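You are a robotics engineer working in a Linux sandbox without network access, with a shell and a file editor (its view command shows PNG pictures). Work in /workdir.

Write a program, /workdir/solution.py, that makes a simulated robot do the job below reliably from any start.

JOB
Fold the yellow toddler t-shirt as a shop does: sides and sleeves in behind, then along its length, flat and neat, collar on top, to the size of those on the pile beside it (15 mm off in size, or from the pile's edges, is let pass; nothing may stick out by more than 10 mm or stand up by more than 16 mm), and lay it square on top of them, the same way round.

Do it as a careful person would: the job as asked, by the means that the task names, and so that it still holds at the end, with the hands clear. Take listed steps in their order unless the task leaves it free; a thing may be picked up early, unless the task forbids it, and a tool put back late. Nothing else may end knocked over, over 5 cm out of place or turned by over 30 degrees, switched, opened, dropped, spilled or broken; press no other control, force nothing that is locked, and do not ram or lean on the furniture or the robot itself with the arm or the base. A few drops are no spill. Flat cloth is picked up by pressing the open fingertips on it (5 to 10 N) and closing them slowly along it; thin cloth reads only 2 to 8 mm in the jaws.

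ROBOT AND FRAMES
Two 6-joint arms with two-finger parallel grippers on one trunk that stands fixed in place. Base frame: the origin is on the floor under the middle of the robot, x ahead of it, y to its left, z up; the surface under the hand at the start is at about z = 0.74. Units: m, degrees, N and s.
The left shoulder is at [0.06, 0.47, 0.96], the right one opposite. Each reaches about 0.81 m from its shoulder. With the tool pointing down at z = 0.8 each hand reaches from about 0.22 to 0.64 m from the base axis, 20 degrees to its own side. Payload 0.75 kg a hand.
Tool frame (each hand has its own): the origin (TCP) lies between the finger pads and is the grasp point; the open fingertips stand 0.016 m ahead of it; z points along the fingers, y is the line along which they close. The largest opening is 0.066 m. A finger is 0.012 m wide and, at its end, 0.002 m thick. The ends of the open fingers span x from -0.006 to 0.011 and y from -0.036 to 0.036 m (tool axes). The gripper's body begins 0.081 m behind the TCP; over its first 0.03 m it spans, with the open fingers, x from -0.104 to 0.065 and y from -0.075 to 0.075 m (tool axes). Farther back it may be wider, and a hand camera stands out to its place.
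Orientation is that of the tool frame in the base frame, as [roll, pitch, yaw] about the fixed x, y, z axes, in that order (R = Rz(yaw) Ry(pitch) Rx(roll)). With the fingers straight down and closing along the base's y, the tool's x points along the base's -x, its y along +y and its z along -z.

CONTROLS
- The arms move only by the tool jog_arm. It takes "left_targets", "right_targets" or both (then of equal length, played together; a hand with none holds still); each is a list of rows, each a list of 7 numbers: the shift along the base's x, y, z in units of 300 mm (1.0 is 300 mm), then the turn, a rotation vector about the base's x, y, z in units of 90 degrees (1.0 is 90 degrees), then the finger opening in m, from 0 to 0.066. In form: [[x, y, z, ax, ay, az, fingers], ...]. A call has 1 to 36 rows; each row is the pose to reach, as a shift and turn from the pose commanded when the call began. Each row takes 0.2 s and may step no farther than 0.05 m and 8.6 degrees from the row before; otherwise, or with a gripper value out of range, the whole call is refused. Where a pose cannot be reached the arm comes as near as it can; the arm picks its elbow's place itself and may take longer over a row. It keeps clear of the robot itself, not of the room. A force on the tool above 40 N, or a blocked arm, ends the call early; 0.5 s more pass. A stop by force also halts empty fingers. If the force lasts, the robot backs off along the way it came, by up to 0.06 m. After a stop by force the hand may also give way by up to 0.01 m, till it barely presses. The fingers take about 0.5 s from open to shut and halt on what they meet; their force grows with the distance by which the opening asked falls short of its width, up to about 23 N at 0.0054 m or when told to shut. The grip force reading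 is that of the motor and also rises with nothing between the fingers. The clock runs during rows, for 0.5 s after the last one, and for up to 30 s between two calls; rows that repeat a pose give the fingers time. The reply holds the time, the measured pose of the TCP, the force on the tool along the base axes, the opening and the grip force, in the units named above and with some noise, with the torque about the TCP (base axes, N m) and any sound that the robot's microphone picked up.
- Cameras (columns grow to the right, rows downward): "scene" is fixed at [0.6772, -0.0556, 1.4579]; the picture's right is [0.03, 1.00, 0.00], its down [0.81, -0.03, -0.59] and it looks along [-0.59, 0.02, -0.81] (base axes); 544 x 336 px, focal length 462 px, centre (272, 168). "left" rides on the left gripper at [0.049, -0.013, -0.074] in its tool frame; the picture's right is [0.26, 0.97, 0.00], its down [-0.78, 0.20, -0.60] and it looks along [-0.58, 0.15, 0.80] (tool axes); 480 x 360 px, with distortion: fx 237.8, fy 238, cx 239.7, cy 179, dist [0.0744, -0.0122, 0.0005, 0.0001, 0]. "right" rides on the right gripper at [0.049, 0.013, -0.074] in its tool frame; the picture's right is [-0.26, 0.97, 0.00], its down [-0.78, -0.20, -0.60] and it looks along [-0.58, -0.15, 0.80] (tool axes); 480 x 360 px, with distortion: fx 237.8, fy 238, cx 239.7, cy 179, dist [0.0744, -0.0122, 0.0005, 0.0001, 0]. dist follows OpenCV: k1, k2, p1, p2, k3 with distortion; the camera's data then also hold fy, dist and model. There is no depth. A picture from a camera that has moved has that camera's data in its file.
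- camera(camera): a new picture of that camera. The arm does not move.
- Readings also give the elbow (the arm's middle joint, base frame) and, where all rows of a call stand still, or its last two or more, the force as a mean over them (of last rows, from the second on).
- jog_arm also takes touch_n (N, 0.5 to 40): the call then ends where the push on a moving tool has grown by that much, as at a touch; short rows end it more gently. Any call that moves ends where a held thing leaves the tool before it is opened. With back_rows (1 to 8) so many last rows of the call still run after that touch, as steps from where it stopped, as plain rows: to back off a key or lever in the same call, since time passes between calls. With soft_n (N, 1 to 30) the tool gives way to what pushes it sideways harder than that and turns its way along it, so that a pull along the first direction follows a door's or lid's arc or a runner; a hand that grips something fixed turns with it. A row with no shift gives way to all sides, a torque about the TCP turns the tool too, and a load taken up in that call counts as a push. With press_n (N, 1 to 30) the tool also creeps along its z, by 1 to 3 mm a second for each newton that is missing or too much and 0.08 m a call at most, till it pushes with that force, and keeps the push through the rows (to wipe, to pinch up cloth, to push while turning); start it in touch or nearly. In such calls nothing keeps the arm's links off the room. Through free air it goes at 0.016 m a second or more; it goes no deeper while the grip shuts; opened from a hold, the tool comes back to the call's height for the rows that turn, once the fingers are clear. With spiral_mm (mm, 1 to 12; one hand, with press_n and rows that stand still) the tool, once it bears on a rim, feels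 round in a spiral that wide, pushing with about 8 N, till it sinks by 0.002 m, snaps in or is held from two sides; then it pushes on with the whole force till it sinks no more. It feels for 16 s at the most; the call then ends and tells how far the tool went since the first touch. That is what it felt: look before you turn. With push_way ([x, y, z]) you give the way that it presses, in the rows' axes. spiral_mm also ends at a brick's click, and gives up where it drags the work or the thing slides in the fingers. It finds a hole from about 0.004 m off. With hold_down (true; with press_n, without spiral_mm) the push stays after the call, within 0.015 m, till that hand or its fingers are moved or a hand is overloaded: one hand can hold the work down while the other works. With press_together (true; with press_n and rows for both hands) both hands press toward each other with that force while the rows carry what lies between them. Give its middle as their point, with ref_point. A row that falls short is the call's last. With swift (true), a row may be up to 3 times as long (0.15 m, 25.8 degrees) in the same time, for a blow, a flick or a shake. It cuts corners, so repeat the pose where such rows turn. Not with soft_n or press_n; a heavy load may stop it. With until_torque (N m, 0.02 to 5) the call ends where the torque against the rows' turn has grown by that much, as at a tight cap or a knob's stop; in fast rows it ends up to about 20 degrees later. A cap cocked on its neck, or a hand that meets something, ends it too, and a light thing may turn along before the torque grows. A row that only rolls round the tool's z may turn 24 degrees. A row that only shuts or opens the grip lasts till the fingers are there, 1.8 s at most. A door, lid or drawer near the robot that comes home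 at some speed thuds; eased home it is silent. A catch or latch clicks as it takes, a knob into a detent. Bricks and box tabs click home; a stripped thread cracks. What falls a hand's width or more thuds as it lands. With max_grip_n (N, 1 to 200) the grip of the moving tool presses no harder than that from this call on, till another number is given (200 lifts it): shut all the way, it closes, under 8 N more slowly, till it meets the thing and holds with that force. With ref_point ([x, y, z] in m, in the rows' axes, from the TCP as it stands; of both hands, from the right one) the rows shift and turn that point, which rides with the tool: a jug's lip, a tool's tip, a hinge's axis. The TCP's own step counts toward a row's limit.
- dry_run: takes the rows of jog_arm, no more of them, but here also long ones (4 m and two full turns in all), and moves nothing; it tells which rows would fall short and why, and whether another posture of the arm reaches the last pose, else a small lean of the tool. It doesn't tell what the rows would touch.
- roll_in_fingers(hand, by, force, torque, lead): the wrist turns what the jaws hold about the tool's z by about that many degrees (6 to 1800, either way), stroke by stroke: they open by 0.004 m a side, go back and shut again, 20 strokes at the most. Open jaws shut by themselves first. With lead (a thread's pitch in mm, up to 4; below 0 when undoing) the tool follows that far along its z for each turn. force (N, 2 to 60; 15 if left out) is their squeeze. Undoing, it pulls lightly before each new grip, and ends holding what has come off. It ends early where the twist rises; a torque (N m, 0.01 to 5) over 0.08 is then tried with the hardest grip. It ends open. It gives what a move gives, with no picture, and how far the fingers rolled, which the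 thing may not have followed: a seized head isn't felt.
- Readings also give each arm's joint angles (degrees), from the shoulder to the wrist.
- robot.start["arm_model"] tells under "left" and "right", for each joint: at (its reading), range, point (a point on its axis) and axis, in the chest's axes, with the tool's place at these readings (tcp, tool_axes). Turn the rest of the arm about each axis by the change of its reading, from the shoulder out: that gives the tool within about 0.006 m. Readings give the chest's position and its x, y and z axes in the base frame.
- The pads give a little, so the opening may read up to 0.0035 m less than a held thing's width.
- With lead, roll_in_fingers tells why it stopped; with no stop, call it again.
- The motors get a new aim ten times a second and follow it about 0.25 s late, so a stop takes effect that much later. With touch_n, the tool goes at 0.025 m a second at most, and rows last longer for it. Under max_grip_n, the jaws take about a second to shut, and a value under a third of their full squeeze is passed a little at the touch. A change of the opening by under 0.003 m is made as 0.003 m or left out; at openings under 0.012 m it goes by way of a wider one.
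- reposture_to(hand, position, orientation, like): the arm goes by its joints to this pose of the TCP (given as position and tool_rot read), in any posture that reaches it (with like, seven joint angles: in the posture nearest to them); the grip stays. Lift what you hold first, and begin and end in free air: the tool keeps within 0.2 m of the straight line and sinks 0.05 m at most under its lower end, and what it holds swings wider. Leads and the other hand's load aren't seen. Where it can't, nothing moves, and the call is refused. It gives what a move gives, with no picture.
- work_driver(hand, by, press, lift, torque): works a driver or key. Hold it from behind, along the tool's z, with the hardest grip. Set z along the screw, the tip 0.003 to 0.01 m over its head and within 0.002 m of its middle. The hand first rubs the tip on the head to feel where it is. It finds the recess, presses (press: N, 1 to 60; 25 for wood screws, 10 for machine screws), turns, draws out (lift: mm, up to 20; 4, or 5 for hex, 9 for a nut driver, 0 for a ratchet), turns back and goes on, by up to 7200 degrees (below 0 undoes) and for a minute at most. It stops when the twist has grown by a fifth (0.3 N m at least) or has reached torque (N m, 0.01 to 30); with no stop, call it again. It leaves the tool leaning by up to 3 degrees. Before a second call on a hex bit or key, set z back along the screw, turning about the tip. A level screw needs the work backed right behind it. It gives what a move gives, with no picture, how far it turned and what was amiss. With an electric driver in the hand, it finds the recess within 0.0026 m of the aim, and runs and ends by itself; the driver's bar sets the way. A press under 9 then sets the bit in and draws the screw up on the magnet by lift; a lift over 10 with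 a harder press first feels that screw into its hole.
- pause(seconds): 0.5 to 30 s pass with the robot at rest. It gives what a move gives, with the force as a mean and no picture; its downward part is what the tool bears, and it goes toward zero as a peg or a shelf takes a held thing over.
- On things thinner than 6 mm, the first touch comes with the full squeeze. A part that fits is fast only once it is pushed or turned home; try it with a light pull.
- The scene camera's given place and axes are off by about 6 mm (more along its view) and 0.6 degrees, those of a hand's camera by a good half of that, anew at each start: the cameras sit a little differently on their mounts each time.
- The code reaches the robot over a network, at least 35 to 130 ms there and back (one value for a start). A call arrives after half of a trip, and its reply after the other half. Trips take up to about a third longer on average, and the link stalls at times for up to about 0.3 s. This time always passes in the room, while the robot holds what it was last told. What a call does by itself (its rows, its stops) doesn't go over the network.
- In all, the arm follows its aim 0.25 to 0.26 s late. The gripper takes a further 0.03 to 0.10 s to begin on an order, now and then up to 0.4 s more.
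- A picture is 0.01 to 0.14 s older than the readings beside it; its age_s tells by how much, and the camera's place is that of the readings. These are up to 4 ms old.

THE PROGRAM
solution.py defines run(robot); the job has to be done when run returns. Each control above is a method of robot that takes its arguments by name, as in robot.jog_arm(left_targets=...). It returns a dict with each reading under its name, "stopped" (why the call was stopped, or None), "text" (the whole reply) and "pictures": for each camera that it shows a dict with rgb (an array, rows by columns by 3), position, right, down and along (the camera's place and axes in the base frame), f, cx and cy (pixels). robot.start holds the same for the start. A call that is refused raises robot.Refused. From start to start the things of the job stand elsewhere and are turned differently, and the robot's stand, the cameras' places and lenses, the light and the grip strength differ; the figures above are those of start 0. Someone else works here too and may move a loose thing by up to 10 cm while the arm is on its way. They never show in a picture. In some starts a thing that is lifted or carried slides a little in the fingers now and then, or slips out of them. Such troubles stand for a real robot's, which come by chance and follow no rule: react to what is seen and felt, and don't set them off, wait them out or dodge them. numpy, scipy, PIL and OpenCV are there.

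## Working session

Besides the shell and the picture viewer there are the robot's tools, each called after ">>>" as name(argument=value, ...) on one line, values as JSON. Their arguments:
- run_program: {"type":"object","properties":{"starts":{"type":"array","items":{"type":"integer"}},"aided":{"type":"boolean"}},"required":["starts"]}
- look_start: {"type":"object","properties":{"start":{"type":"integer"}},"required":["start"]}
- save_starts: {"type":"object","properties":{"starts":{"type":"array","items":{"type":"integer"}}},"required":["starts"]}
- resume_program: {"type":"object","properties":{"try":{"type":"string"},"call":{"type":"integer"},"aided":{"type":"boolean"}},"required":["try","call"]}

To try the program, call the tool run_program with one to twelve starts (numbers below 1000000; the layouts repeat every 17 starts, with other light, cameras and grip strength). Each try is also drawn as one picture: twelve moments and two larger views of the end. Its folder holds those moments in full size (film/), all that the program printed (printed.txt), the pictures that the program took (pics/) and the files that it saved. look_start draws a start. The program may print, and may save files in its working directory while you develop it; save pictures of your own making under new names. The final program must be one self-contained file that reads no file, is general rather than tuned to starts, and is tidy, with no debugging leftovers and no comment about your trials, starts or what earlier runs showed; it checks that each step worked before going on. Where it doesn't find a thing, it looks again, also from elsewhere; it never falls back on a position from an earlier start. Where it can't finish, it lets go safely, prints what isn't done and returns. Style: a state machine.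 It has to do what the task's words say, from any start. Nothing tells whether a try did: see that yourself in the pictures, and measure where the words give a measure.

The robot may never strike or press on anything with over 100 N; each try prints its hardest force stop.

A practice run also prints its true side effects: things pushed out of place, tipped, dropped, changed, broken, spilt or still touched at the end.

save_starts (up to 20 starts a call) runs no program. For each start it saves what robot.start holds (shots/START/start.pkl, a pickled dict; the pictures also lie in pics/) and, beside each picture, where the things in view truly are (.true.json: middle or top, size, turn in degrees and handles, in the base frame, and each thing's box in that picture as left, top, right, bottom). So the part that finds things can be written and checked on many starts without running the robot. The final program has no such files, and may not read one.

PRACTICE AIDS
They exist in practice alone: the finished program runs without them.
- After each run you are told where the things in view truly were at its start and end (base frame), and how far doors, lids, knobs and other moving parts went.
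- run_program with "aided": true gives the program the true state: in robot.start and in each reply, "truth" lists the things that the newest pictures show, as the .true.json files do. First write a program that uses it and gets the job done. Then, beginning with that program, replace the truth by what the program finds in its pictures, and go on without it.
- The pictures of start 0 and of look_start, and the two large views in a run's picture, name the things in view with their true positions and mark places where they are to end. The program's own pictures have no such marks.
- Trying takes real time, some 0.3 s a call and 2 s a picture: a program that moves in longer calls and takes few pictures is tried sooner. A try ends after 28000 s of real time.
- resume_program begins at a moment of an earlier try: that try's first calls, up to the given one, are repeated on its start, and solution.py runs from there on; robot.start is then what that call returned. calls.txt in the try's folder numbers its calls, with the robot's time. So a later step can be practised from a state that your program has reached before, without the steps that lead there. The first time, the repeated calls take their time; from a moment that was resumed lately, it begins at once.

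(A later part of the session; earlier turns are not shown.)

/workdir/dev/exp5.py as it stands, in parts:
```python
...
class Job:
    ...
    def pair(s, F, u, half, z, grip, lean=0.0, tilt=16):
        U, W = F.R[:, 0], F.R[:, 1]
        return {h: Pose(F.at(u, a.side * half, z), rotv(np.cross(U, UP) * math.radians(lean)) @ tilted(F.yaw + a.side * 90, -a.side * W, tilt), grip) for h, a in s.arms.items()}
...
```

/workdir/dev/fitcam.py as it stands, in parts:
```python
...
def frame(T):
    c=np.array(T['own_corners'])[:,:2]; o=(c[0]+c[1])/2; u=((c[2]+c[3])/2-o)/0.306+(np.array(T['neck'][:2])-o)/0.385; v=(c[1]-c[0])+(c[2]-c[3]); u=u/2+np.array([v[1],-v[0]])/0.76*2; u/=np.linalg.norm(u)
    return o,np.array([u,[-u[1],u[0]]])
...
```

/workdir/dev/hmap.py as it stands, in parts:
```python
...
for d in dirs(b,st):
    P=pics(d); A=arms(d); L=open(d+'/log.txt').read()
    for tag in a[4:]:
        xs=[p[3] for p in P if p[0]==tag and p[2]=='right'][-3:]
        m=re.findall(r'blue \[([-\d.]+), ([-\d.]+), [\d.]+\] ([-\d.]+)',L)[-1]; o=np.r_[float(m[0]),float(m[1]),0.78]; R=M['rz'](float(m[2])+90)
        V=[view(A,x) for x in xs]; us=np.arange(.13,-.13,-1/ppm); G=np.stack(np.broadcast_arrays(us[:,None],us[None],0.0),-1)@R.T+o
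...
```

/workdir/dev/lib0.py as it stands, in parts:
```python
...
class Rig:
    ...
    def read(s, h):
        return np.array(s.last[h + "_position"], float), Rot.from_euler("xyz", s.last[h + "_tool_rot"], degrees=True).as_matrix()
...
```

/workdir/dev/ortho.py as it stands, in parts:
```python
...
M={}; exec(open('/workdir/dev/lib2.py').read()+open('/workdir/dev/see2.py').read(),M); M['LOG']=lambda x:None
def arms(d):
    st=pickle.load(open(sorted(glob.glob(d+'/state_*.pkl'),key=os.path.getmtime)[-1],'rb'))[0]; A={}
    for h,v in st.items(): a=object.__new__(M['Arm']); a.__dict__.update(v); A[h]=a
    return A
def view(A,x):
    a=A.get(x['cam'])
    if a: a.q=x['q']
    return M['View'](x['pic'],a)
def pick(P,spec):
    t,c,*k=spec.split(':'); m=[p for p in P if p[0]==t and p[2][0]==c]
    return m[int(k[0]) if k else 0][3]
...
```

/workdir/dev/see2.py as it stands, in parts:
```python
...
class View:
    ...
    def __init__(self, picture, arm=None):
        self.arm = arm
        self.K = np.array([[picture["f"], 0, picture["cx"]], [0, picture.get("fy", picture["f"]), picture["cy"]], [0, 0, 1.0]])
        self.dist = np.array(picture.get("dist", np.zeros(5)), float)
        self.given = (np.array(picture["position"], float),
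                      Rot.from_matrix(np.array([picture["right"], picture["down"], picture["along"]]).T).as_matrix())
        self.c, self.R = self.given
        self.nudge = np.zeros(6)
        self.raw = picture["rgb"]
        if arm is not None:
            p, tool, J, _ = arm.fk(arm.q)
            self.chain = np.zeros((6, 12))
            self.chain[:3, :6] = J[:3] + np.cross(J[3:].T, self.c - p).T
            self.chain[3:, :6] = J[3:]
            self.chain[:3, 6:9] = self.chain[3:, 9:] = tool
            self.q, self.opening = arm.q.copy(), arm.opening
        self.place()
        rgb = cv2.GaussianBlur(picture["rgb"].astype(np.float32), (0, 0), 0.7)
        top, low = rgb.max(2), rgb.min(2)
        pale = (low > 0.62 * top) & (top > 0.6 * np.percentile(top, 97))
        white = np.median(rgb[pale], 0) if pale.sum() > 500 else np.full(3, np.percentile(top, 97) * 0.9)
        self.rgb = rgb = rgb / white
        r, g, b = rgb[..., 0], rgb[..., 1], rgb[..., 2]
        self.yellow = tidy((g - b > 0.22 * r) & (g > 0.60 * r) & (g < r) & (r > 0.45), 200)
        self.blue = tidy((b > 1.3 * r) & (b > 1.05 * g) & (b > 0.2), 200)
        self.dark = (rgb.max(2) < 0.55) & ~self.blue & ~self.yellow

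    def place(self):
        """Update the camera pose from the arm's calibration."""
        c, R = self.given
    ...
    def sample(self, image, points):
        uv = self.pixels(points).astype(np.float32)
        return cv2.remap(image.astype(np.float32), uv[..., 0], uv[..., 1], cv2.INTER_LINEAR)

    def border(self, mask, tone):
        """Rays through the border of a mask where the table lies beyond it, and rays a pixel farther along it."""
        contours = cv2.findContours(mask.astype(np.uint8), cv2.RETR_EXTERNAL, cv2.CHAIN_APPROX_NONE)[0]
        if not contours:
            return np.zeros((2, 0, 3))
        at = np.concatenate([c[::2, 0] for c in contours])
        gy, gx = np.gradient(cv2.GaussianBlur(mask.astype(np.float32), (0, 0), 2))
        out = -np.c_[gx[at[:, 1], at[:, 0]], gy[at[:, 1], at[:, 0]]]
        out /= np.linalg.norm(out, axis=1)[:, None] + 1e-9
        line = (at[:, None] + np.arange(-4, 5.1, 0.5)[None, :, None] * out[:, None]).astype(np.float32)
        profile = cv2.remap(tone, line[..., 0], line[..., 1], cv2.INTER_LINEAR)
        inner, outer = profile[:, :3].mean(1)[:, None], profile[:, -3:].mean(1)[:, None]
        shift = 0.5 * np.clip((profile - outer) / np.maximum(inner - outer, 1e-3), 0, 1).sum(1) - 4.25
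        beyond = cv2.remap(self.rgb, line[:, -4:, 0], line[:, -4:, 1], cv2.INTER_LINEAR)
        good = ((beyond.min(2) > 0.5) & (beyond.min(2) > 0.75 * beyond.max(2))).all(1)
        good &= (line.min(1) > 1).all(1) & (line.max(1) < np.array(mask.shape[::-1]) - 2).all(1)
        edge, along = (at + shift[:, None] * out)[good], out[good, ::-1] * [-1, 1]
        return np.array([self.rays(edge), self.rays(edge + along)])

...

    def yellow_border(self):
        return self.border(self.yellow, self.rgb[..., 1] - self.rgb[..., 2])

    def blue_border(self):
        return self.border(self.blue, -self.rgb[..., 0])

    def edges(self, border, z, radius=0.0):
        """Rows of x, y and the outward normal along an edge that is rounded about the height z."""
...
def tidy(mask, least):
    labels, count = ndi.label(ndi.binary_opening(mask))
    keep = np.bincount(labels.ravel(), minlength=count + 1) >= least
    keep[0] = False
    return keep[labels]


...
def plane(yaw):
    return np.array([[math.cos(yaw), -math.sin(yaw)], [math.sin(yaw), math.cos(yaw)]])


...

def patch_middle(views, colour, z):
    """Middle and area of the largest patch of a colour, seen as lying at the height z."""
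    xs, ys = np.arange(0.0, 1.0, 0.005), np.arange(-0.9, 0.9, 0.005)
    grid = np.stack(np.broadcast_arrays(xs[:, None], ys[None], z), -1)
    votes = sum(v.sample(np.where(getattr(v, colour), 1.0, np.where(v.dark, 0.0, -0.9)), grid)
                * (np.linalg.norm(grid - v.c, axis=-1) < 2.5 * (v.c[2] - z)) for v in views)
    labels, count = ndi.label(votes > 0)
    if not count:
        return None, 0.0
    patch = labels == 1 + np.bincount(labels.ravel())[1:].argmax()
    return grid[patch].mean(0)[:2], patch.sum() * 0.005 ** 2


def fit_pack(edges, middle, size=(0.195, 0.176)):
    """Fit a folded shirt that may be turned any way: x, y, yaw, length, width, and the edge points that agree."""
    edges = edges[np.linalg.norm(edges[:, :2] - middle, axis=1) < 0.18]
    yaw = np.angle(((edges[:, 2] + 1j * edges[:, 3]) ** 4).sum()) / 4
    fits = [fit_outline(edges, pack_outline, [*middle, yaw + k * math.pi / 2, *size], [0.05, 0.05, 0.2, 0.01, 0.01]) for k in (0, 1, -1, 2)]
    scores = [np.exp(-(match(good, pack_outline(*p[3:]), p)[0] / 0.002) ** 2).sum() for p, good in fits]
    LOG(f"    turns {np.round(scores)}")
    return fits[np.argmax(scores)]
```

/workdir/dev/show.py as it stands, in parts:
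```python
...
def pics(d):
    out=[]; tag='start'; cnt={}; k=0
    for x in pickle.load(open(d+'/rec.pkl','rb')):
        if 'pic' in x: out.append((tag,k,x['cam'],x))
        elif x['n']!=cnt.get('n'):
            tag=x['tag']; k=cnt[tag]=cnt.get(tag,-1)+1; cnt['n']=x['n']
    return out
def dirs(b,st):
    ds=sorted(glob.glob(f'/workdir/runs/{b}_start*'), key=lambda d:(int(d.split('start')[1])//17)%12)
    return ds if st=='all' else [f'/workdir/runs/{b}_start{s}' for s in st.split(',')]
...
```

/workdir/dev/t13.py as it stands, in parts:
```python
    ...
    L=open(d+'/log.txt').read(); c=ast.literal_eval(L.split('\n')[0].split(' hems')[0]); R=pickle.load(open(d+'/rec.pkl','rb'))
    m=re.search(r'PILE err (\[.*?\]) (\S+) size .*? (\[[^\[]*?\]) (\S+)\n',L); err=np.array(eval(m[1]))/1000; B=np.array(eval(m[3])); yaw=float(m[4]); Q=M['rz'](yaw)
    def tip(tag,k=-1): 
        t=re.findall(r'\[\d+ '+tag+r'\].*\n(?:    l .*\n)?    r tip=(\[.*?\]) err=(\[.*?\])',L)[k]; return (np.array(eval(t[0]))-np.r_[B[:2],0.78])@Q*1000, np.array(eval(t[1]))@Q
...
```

View /tmp/a.png

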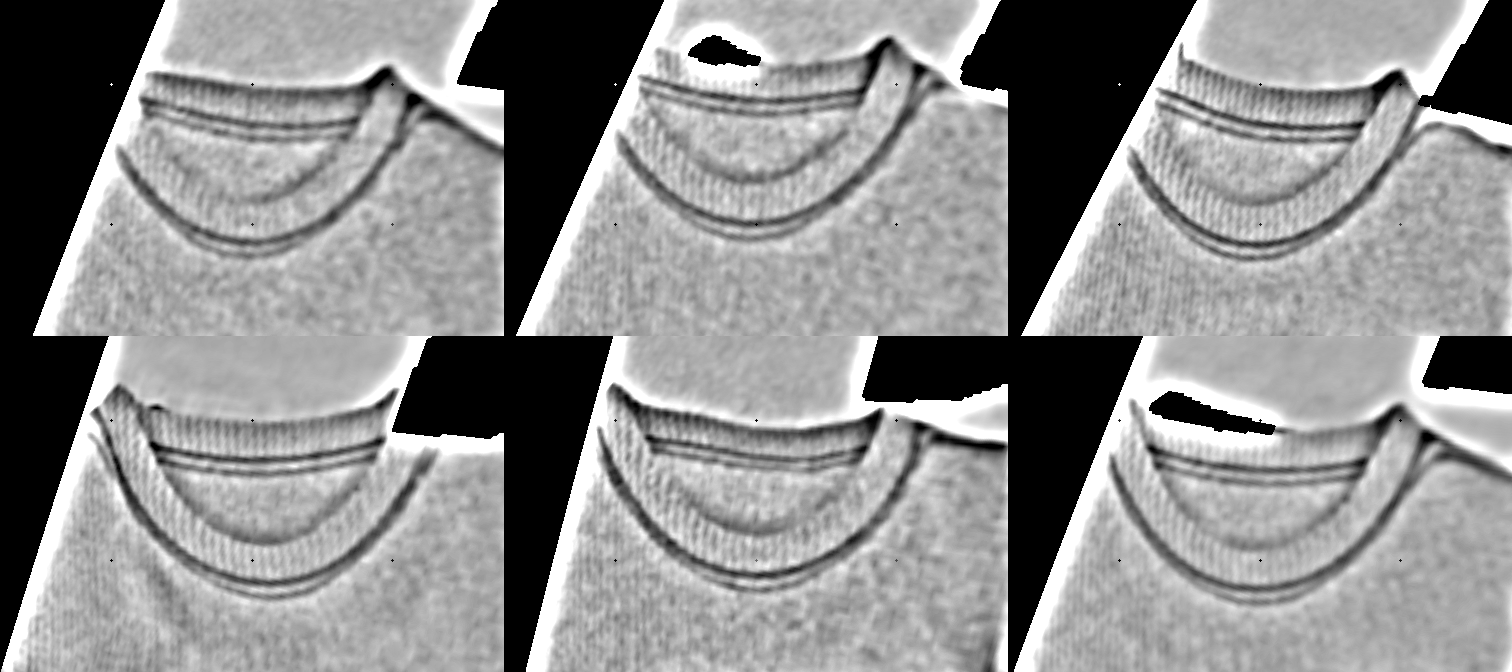

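```bash
cd /workdir/dev; python3 - <<'EOF'
s=open('see2.py').read()
s=s.replace('''        self.dark = (rgb.max(2) < 0.55) & ~self.blue & ~self.yellow
''','''        self.dark = (rgb.max(2) < 0.55) & ~self.blue & ~self.yellow
        self.table = (rgb.min(2) > 0.5) & (rgb.min(2) > 0.75 * rgb.max(2))
        self.hand = ndi.binary_dilation(tidy(ndi.binary_opening(self.dark & (g < 1.12 * r + 0.02), iterations=3), 3000), iterations=2)
''')
s=s.replace('''    def border(self, mask, tone):
        """Rays through the border of a mask where the table lies beyond it, and rays a pixel farther along it."""''','''    def border(self, mask, tone, ground):
        """Rays through the border of a mask where the ground mask lies beyond it, and rays a pixel farther along it."""''')
s=s.replace('''        beyond = cv2.remap(self.rgb, line[:, -4:, 0], line[:, -4:, 1], cv2.INTER_LINEAR)
        good = ((beyond.min(2) > 0.5) & (beyond.min(2) > 0.75 * beyond.max(2))).all(1)
''','''        good = cv2.remap(ground.astype(np.uint8), line[:, -4:, 0], line[:, -4:, 1], cv2.INTER_NEAREST).all(1)
''')
s=s.replace('''    def yellow_border(self):
        return self.border(self.yellow, self.rgb[..., 1] - self.rgb[..., 2])

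    def blue_border(self):
        return self.border(self.blue, -self.rgb[..., 0])
''','''    def yellow_border(self, on_pile=False):
        return self.border(self.yellow, self.rgb[..., 1] - self.rgb[..., 2], ~(self.hand | self.yellow) if on_pile else self.table)

    def blue_border(self):
        r, g, b = self.rgb.transpose(2, 0, 1)
        return self.border(self.blue, b - (r + g) / 2, ~(self.hand | self.yellow | self.blue) & (r < 1.4 * b))

    def seams(self, points):
        """How much darker than its surroundings the yellow cloth is at these points, and where it is seen."""
        cloth = cv2.erode(self.yellow.astype(np.float32), np.ones((3, 3)))
        red = self.rgb[..., 0] * cloth
        around = cv2.GaussianBlur(red, (0, 0), 4) / (cv2.GaussianBlur(cloth, (0, 0), 4) + 1e-6)
        return self.sample(np.clip(cloth - red / (around + 1e-6), -0.06, 0.06), points), self.sample(cloth, points)
''')
s+='''

def find_collar(views, frame, z):
    """Where the neck's seams show near the frame's far end: the back of the neck (u, v), the turn, and how clearly."""
    cell, half = 0.001, 75
    us, vs = np.arange(-0.06, 0.2, cell), np.arange(-0.14, 0.14, cell)
    grid = np.stack(np.broadcast_arrays(us[:, None], vs[None], z), -1) @ frame.R.T + frame.o
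    seen = [view.seams(grid) for view in views]
    front, back = np.linspace(-0.055, 0.055, 50), np.linspace(-0.036, 0.036, 20)
    lines = [np.c_[-0.059 + 11.5 * front ** 2 + 500 * front ** 4, front], np.c_[-0.016 + 2.5 * back ** 2, back]]
    best = (-np.inf,)
    for yaw in np.radians(np.arange(-15, 15.1, 3)):
        stamp = np.zeros((2 * half + 1,) * 2, np.float32)
        cv2.polylines(stamp, [np.round((line @ plane(yaw).T / cell + half)[:, ::-1] * 8).astype(np.int32) for line in lines], False, 1, 1, shift=3)
        stamp = cv2.GaussianBlur(stamp / stamp.sum(), (0, 0), 1.5)
        dark, cover = (sum(cv2.matchTemplate(pair[k], stamp, cv2.TM_CCORR) for pair in seen) for k in (0, 1))
        _, score, _, (j, i) = cv2.minMaxLoc(dark / np.maximum(cover, 1.0))
        best = max(best, (score, us[i + half], vs[j + half], math.degrees(yaw)))
    return np.array(best[1:3]), best[3], best[0]
'''
open('see3.py','w').write(s)
EOF
sed -i 's/see2.py/see3.py/' ortho.py
cat > t15.py <<'EOF'
import sys, time; sys.argv=['x']
from ortho import *
import re
for d in dirs('015','all'):
    P=pics(d); A=arms(d); L=open(d+'/log.txt').read(); out=[]
    m=re.findall(r'blue \[([-\d.]+), ([-\d.]+), [\d.]+\] ([-\d.]+)',L)[-1]; F=M['Frame']([float(m[0]),float(m[1])],float(m[2])+90); F.o[2]=0.78
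    for tag in ('laid','patted'):
        xs=[p[3] for p in P if p[0]==tag and p[2]=='right']; t=xs[-1]['truth']; t=t['things'] if isinstance(t,dict) else t
        y=[q for q in t if 'yellow' in q['name']][0]; n=(np.array(y['neck'])-F.o)@F.R; t0=time.time()
        at,yaw,sc=M['find_collar']([view(A,x) for x in xs],F,0.013); out.append(f"{tag} true {(n*1000).round()[:2]} err {((at-n[:2])*1000).round()} yaw {yaw:.0f} sc {sc:.3f} {time.time()-t0:.1f}s")
    v=view(A,pick(P,'haul:r')); E=v.edges(v.blue_border(),0.771,0.008); uv=(E[:,:2]-F.o[:2])@F.R[:2,:2]; nn=E[:,2:]@F.R[:2,:2]; k=(nn[:,1]<-0.8)&(abs(uv[:,0])<0.07)&(abs(uv[:,1]+0.086)<0.03)
    out.append(f"edge n={k.sum()} v={np.percentile(uv[k,1],[20,50,80]).round(4)*1000 if k.any() else ''}")
    v=view(A,pick(P,'pile0:r')); E=v.edges(v.blue_border(),0.771,0.008); mid,_=M['patch_middle']([v],'blue',0.77); p,good=M['fit_pack'](E,mid)
    m=re.search(r'PILE err (\[.*?\]) (\S+) size .*? (\[[^\[]*?\]) (\S+)\n',L); B=np.array(eval(m[3]))
    out.append(f"P {((p[:2]-B[:2])@F.R[:2,:2]*1000).round()} {np.degrees(p[2])-float(m[4]):.1f} {(p[3:]*1000).round()} {len(good)}/{len(E)}")
    print(d[-4:],' | '.join(out))
EOF
python3 t15.py
```

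```text
1020 laid true [ 85. 182.] err [ -43. -247.] yaw 12 sc 0.023 0.3s | patted true [ 84. 184.] err [ -11. -229.] yaw 15 sc 0.028 0.3s | edge n=83 v=[-84.7 -82.2 -80.9] | P [-1. -0.] 1.0 [191. 173.] 146/146
1040 laid true [99. 39.] err [2. 2.] yaw 0 sc 0.034 0.3s | patted true [98. 37.] err [3. 1.] yaw 0 sc 0.035 0.3s | edge n=0 v= | P [-1. -3.] -0.2 [190. 170.] 156/156
1061 laid true [95. 26.] err [ 6. -0.] yaw 6 sc 0.027 0.3s | patted true [94. 24.] err [5. 0.] yaw 6 sc 0.029 0.3s | edge n=74 v=[-85.2 -83.2 -82.4] | P [ 3. -1.] 0.3 [190. 172.] 190/190
1085 laid true [91. 56.] err [4. 3.] yaw 3 sc 0.038 0.3s | patted true [91. 55.] err [4. 3.] yaw 3 sc 0.038 0.3s | edge n=0 v= | P [ 0. -0.] -0.3 [191. 171.] 143/143
1097 laid true [92. 42.] err [10.  7.] yaw 3 sc 0.036 0.3s | patted true [91. 34.] err [9. 5.] yaw 6 sc 0.038 0.3s | edge n=0 v= | P [6. 4.] 1.0 [191. 172.] 186/186
1113 laid true [93. 30.] err [2. 4.] yaw 3 sc 0.032 0.3s | patted true [92. 29.] err [3. 3.] yaw 3 sc 0.031 0.3s | edge n=80 v=[-86.4 -83.8 -82.1] | P [-2.  1.] 0.6 [189. 173.] 161/161
1137 laid true [97. 27.] err [2. 1.] yaw 3 sc 0.031 0.3s | patted true [95. 28.] err [2. 1.] yaw 6 sc 0.030 0.3s | edge n=19 v=[-87.2 -87.1 -86.9] | P [-4. -1.] -0.1 [191. 171.] 139/139
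1145 laid true [86. 55.] err [5. 8.] yaw 6 sc 0.034 0.3s | patted true [85. 51.] err [6. 8.] yaw 3 sc 0.034 0.3s | edge n=94 v=[-78.6 -76.5 -75. ] | P [-0.  5.] -0.2 [191. 173.] 143/143
1167 laid true [89. 30.] err [ 2. -1.] yaw 6 sc 0.034 0.3s | patted true [91.  5.] err [ 1. -4.] yaw 6 sc 0.034 0.3s | edge n=81 v=[-86.7 -84.1 -82.4] | P [-2. -5.] 0.3 [192. 173.] 100/100
1186 laid true [88. 34.] err [6. 8.] yaw -3 sc 0.031 0.3s | patted true [90. 35.] err [5. 9.] yaw -6 sc 0.033 0.3s | edge n=81 v=[-78.2 -75.9 -74.4] | P [-0.  6.] 1.0 [191. 173.] 173/173
1191 laid true [95. 14.] err [3. 1.] yaw 0 sc 0.031 0.3s | patted true [92.  1.] err [ 3. -0.] yaw -6 sc 0.036 0.3s | edge n=76 v=[-83.6 -80.9 -79.1] | P [-3. -1.] -0.0 [191. 173.] 155/155
1219 laid true [85. 19.] err [-0.  1.] yaw 0 sc 0.035 0.3s | patted true [84. 18.] err [-1. -0.] yaw 0 sc 0.035 0.3s | edge n=0 v= | P [-5. -5.] -0.1 [191. 173.] 200/200
```

```bash
cd /workdir/dev; ls -la; cat lib2.py
```

```text
total 61808
drwxr-xr-x 2 agent agent     4096 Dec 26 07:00 .
drwxr-xr-x 7 agent agent     4096 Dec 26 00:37 ..
-rw-r--r-- 1 agent agent 62945568 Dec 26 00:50 cam.pkl
-rw-r--r-- 1 agent agent      839 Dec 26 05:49 crop.py
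-rw-r--r-- 1 agent agent     1197 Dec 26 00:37 e1.py
-rw-r--r-- 1 agent agent     1164 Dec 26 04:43 e10.py
-rw-r--r-- 1 agent agent     1703 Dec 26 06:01 e11.py
-rw-r--r-- 1 agent agent     1528 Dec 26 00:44 e2.py
-rw-r--r-- 1 agent agent     1548 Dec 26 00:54 e3.py
-rw-r--r-- 1 agent agent     1154 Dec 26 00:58 e4.py
-rw-r--r-- 1 agent agent     2217 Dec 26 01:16 e5.py
-rw-r--r-- 1 agent agent     3090 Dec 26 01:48 e6.py
-rw-r--r-- 1 agent agent     1467 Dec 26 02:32 e7.py
-rw-r--r-- 1 agent agent     2020 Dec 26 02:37 e8.py
-rw-r--r-- 1 agent agent     1819 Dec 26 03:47 e9.py
-rw-r--r-- 1 agent agent     5015 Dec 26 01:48 exp1.py
-rw-r--r-- 1 agent agent    14319 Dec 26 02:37 exp2.py
-rw-r--r-- 1 agent agent    17641 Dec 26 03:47 exp3.py
-rw-r--r-- 1 agent agent    18729 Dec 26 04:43 exp4.py
-rw-r--r-- 1 agent agent    20104 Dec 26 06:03 exp5.py
-rw-r--r-- 1 agent agent      384 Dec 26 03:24 film.py
-rw-r--r-- 1 agent agent     4677 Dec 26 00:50 fitcam.py
-rw-r--r-- 1 agent agent     1968 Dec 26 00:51 fitoff.py
-rw-r--r-- 1 agent agent     3081 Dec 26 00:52 fitservo.py
-rw-r--r-- 1 agent agent     1352 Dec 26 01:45 fitservo2.py
-rw-r--r-- 1 agent agent     1856 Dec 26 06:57 hmap.py
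-rw-r--r-- 1 agent agent     4731 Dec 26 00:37 lib0.py
-rw-r--r-- 1 agent agent    12103 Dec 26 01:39 lib1.py
-rw-r--r-- 1 agent agent    10344 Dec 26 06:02 lib2.py
-rw-r--r-- 1 agent agent     3987 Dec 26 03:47 mock.py
-rw-r--r-- 1 agent agent      681 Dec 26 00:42 mont.py
-rw-r--r-- 1 agent agent     1967 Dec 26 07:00 ortho.py
-rw-r--r-- 1 agent agent    11904 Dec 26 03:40 see1.py
-rw-r--r-- 1 agent agent    15964 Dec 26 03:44 see2.py
-rw-r--r-- 1 agent agent    18010 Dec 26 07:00 see3.py
-rw-r--r-- 1 agent agent     1323 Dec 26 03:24 show.py
-rw-r--r-- 1 agent agent     1991 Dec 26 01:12 t1.py
-rw-r--r-- 1 agent agent      797 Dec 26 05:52 t10.py
-rw-r--r-- 1 agent agent     1273 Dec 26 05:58 t11.py
-rw-r--r-- 1 agent agent     1161 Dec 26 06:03 t12.py
-rw-r--r-- 1 agent agent     1364 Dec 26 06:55 t13.py
-rw-r--r-- 1 agent agent      670 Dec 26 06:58 t14.py
-rw-r--r-- 1 agent agent     1473 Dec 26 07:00 t15.py
-rw-r--r-- 1 agent agent     2169 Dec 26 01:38 t2.py
-rw-r--r-- 1 agent agent     1017 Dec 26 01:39 t3.py
-rw-r--r-- 1 agent agent     2384 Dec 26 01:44 t4.py
-rw-r--r-- 1 agent agent     2607 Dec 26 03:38 t5.py
-rw-r--r-- 1 agent agent      520 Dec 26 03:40 t6.py
-rw-r--r-- 1 agent agent     1822 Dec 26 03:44 t7.py
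-rw-r--r-- 1 agent agent      978 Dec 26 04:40 t8.py
-rw-r--r-- 1 agent agent      583 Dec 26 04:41 t9.py
-rw-r--r-- 1 agent agent     1048 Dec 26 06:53 top.py
-rw-r--r-- 1 agent agent     1272 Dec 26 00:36 util.py
-rw-r--r-- 1 agent agent      992 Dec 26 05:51 zoom.py
import copy, math, time, pickle, os
from collections import namedtuple
import numpy as np, cv2
from scipy.spatial.transform import Rotation as Rot

HANDS = ("left", "right")
UP = np.array([0.0, 0.0, 1.0])
TIP = 0.016
WRIST = 0.200 + TIP
REACH = 0.590
TABLE = 0.74
Pose = namedtuple("Pose", "tip rot grip push", defaults=(0.0,))

def rotv(v): return cv2.Rodrigues(np.asarray(v, float))[0]
def logm(R): return Rot.from_matrix(R).as_rotvec()
def unit(v): v = np.asarray(v, float); return v / np.linalg.norm(v)
def rz(d): return rotv([0, 0, math.radians(d)])
def ry(d): return rotv([0, math.radians(d), 0])
def rx(d): return rotv([math.radians(d), 0, 0])
def attitude(yaw, lean=0.0, side=0.0):
    return rz(yaw) @ rx(side) @ ry(-lean) @ np.diag([-1.0, 1.0, -1.0])

class Arm:
    JOINTS = [0, 1, 3, 4, 5, 6]
    SAG = np.radians([0, 0.14, 0.14, 0.6, 0.6, 0])
    FRICTION = np.radians([0.24, 0.63, 0.46, 0.12, 0.06, 0.31])
    GIVE = 1 / np.array([200, 250, 200, 65, 65, 16])
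    def __init__(s, name, start):
        s.name = name; s.side = 1 if name == "left" else -1
        m = start["arm_model"][name]; chest = np.array(start["chest position"]); idx = s.JOINTS
        s.q0 = np.radians(np.array(m["at"])[idx]); s.limits = np.radians(np.array(m["range"])[idx])
        s.points = np.array(m["point"])[idx] + chest
        s.axes = np.array([unit(a) for a in np.array(m["axis"])[idx]])
        s.tcp0 = np.array(m["tcp"]) + chest
        s.rot0 = Rot.from_matrix(np.array(m["tool_axes"]).T).as_matrix()
        s.shoulder = s.points[1]; s.reach = REACH
        s.offsets = np.zeros(6); s.mount = np.zeros(6); s.stick = np.zeros(6); s.bias = np.zeros(6)
        s.take(start); s.resync()
        p = start["pictures"][name]
        s.camera = (s.read_R.T @ (p["position"] - s.read_p), s.read_R.T @ Rot.from_matrix(np.array([p["right"], p["down"], p["along"]]).T).as_matrix())
    def fk(s, q):
        R, t, P, A = np.eye(3), np.zeros(3), [], []
        for point, axis, angle in zip(s.points, s.axes, q - s.q0):
            P.append(R @ point + t); A.append(R @ axis)
            turn = rotv(axis * angle)
            t = t + R @ (point - turn @ point); R = R @ turn
        P, A, p, R = np.array(P), np.array(A), R @ s.tcp0 + t, R @ s.rot0
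        J = np.vstack([np.cross(A, p - P).T, A.T])
        G = np.zeros(6)
        for c, w, n in (((P[1] + P[2]) / 2, 7.8, 2), ((P[2] + P[4]) / 2, 8.8, 4), (P[4] + 0.09 * R[:, 2], 7.8, 6)):
            G[:n] += w * ((c - P[:n])[:, 0] * A[:n, 1] - (c - P[:n])[:, 1] * A[:n, 0])
        return p, R, J, G
    def ik(s, p, R, q):
        w = np.array([1, 1, 1, 0.2, 0.2, 0.2])
        for _ in range(40):
            pp, RR, J, _ = s.fk(q)
            e = w * np.r_[p - pp, cv2.Rodrigues(R @ RR.T)[0].ravel()]
            if np.linalg.norm(e) < 1e-4: break
            J = J * w[:, None]
            dq = J.T @ np.linalg.solve(J @ J.T + 2e-5 * np.eye(6), e)
            q = np.clip(q + dq * min(1, 0.3 / np.abs(dq).max()), s.limits[:, 0], s.limits[:, 1])
        return q, np.linalg.norm(e)
    def take(s, r):
        s.q = np.radians(np.array(r[s.name + "_joint angles"])[s.JOINTS])
        s.read_p = np.array(r[s.name + "_position"], float)
        s.read_R = Rot.from_euler("xyz", r[s.name + "_tool_rot"], degrees=True).as_matrix()
        s.opening = r[s.name + "_opening"]; s.force = np.array(r[s.name + "_ft_force"])
    def where(s):
        p0, R0 = s.fk(s.q)[:2]; p1, R1 = s.fk(s.q + s.offsets)[:2]
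        R = R1 @ R0.T @ s.read_R
        return s.read_p + p1 - p0 + TIP * R[:, 2], R
    def resync(s):
        s.stick = np.zeros(6); s.bias = np.zeros(6); s.q_goal = s.q.copy()
        s.goal = Pose(*s.where(), min(s.opening, 0.066))
        s.sent = s.command(s.goal)
    def command(s, pose):
        q, miss = s.ik(pose.tip - TIP * pose.rot[:, 2], pose.rot, s.q_goal + s.offsets)
        s.miss = miss
        if miss > 0.002: LOG(f"   IK miss {s.name} {miss:.4f} {np.degrees(q).round(0)}")
        J, G = s.fk(q)[2:]
        q = q - s.offsets
        s.stick = np.clip(s.stick + 2 * (q - s.q_goal), -s.FRICTION, s.FRICTION)
        s.q_goal = q
        p, R = s.fk(q - s.SAG * G + s.stick - s.GIVE * J[2] * pose.push)[:2]
        s.goal = pose
        return p + s.bias[:3], rotv(s.bias[3:]) @ R
    def error(s):
        tip, R = s.where()
        return np.r_[s.goal.tip - tip, logm(s.goal.rot @ R.T)]
    def within_reach(s, tip, R, axis=None):
        """Lean R outward (about axis, if given) till the wrist is in reach."""
        out = np.cross(tip - s.shoulder, UP)
        axis = unit(out) if axis is None else axis * np.sign(axis @ out)
        for lean in np.radians(np.arange(0, 60, 0.5)):
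            Q = rotv(axis * lean) @ R
            if np.linalg.norm(tip - WRIST * Q[:, 2] - s.shoulder) <= s.reach: break
        return Q

def blend(a, b, t):
    return Pose(a.tip + (b.tip - a.tip) * t, rotv(logm(b.rot @ a.rot.T) * t) @ a.rot, a.grip + (b.grip - a.grip) * t, a.push + (b.push - a.push) * t)

_log = []
def LOG(x):
    with open("log.txt", "a") as f: f.write(x + "\n")

class Rig:
    def __init__(s, robot):
        s.robot = robot; s.seen = s.last = robot.start; s.n = 0; s.rec = []
        s.arms = {h: Arm(h, robot.start) for h in HANDS}
    def take(s, r):
        s.last = r; s.n += 1
        for a in s.arms.values(): a.take(r)
    def play(s, paths, tag="", learn=0.0, **kw):
        n = len(next(iter(paths.values()))); size = math.ceil(n / math.ceil(n / 36))
        for k in range(0, n, size):
            args = {}
            for h, path in paths.items():
                arm = s.arms[h]; p0, R0 = arm.sent; rows = []
                for pose in path[k:k + size]:
                    p, R = arm.command(pose)
                    dp, dw = p - arm.sent[0], logm(R @ arm.sent[1].T)
                    f = min(1, 0.049 / (np.linalg.norm(dp) + 1e-9), 0.148 / (np.linalg.norm(dw) + 1e-9))
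                    p, R = arm.sent = arm.sent[0] + f * dp, rotv(f * dw) @ arm.sent[1]
                    rows.append([*((p - p0) / 0.3).tolist(), *(logm(R @ R0.T) / (math.pi / 2)).tolist(), float(np.clip(pose.grip, 0, 0.066))])
                args[h + "_targets"] = rows
            s.take(s.robot.jog_arm(**args, **kw))
            L = s.last
            LOG(f"[{s.n} {tag}] t={L['clock']} " + " | ".join(l[:200] for l in L["text"].split("\n") if "row" in l or "sound" in l or "heard" in l))
            for h in paths:
                a = s.arms[h]; e = a.error()
                LOG(f"    {h[0]} tip={np.round(a.where()[0],4).tolist()} err={np.round(-1000*e[:3],1).tolist()} rerr={np.round(-np.degrees(e[3:]),1).tolist()} F={L[h+'_ft_force']} o={a.opening} g={L[h+'_finger_force']} q={np.degrees(a.q).round().astype(int).tolist()}")
                s.rec.append(dict(n=s.n, tag=tag, h=h, q=a.q, q_goal=a.q_goal, sent=a.sent, bias=a.bias.copy(), read={k: v for k, v in L.items() if k != "pictures"}, goal=tuple(a.goal)))
            if L["stopped"] or "out of reach" in L["text"]:
                for h in paths:
                    g = s.arms[h].goal.grip; s.arms[h].resync(); s.arms[h].goal = s.arms[h].goal._replace(grip=g)
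                return False
        for h in paths:
            a = s.arms[h]; e = a.error()
            a.bias += learn * np.r_[e[:3] - np.cross(e[3:], TIP * a.goal.rot[:, 2]), e[3:]]
        return True
    def can_reach(s, h, poses):
        arm = copy.copy(s.arms[h]); p0, R0 = arm.sent; rows = []
        for pose in poses:
            p, R = arm.command(pose)
            if arm.miss > 0.002 or arm.q_goal[4] < math.radians(12): return False
            rows.append([*((p - p0) / 0.3).tolist(), *(logm(R @ R0.T) / (math.pi / 2)).tolist(), float(np.clip(pose.grip, 0, 0.066))])
        text = s.robot.dry_run(**{h + "_targets": rows})["text"]; s.n += 1; LOG("    DRY " + text[:200])
        return "every row is in reach" in text
    def leg(s, starts, goals, step=0.035, turn=7.0, n=1):
        for h, b in goals.items():
            a = starts[h]
            n = max(n, math.ceil(np.linalg.norm(b.tip - a.tip) / step), math.ceil(np.degrees(np.linalg.norm(logm(b.rot @ a.rot.T))) / turn))
        paths = {h: [blend(starts[h], b, (k + 1) / n) for k in range(n)] for h, b in goals.items()}
        return {h: [p._replace(rot=s.arms[h].within_reach(p.tip, p.rot)) for p in path] for h, path in paths.items()}
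    def go(s, *stages, step=0.035, turn=7.0, n=1, hold=0, **kw):
        now = {h: s.arms[h].goal for h in stages[0]}; paths = {h: [] for h in now}
        for goals in stages:
            for h, path in s.leg(now, goals, step, turn, n).items(): paths[h] += path
            now = goals
        return s.play({h: p + p[-1:] * hold for h, p in paths.items()}, **kw)
    def now(s, h, d=(0, 0, 0), **kw):
        g = s.arms[h].goal
        return g._replace(tip=g.tip + d, **kw)
    def pic(s, cam):
        r = s.robot.camera(camera=cam); s.n += 1; s.seen = r
        s.rec.append(dict(pic=r["pictures"][cam], n=s.n, cam=cam, q=s.arms[cam].q if cam in s.arms else None, keys=list(r), truth=r.get("truth")))
        return r["pictures"][cam]
    def truth(s):
        t = s.seen["truth"]; t = t["things"] if isinstance(t, dict) else t
        t = [x for x in t if "yellow" in x["name"]]
        if t: LOG(f"    TRUTH {t[0]['own_corners']} neck {t[0]['neck']} top {t[0]['top_z']} c {t[0]['centre']} box {t[0]['corners']}"); return t[0]
    def save(s, name):
        pickle.dump(s.rec, open("rec.pkl", "wb"))
        pickle.dump(({h: dict(a.__dict__, goal=tuple(a.goal)) for h, a in s.arms.items()}, s.n), open(f"state_{name}.pkl", "wb"))
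        LOG(f"== saved {name} at call {s.n}")
    def load(s, path):
        d, s.n = pickle.load(open(path, "rb"))
        for h, a in s.arms.items(): a.__dict__.update(d[h]); a.goal = Pose(*a.goal)

class Frame:
    def __init__(s, o, yaw): s.o = np.array([o[0], o[1], TABLE]); s.yaw = yaw; s.R = rz(yaw)
    def at(s, u, v, z=0.0): return s.o + s.R @ np.array([u, v, z])
def true_frame(T):
    c = np.array(T["own_corners"])[:, :2]; o = (c[0] + c[1]) / 2; v = (c[1] - c[0]) + (c[2] - c[3])
    u = unit((c[2] + c[3]) / 2 - o) + unit(np.array(T["neck"][:2]) - o) + 2 * unit([v[1], -v[0]]); u = unit(u)
    return Frame(o - 0.0028 * u, math.degrees(math.atan2(u[1], u[0])))
def start_no():
    import re
    m = re.search(r"start(\d+)", os.getcwd()); return int(m.group(1)) if m else -1
```

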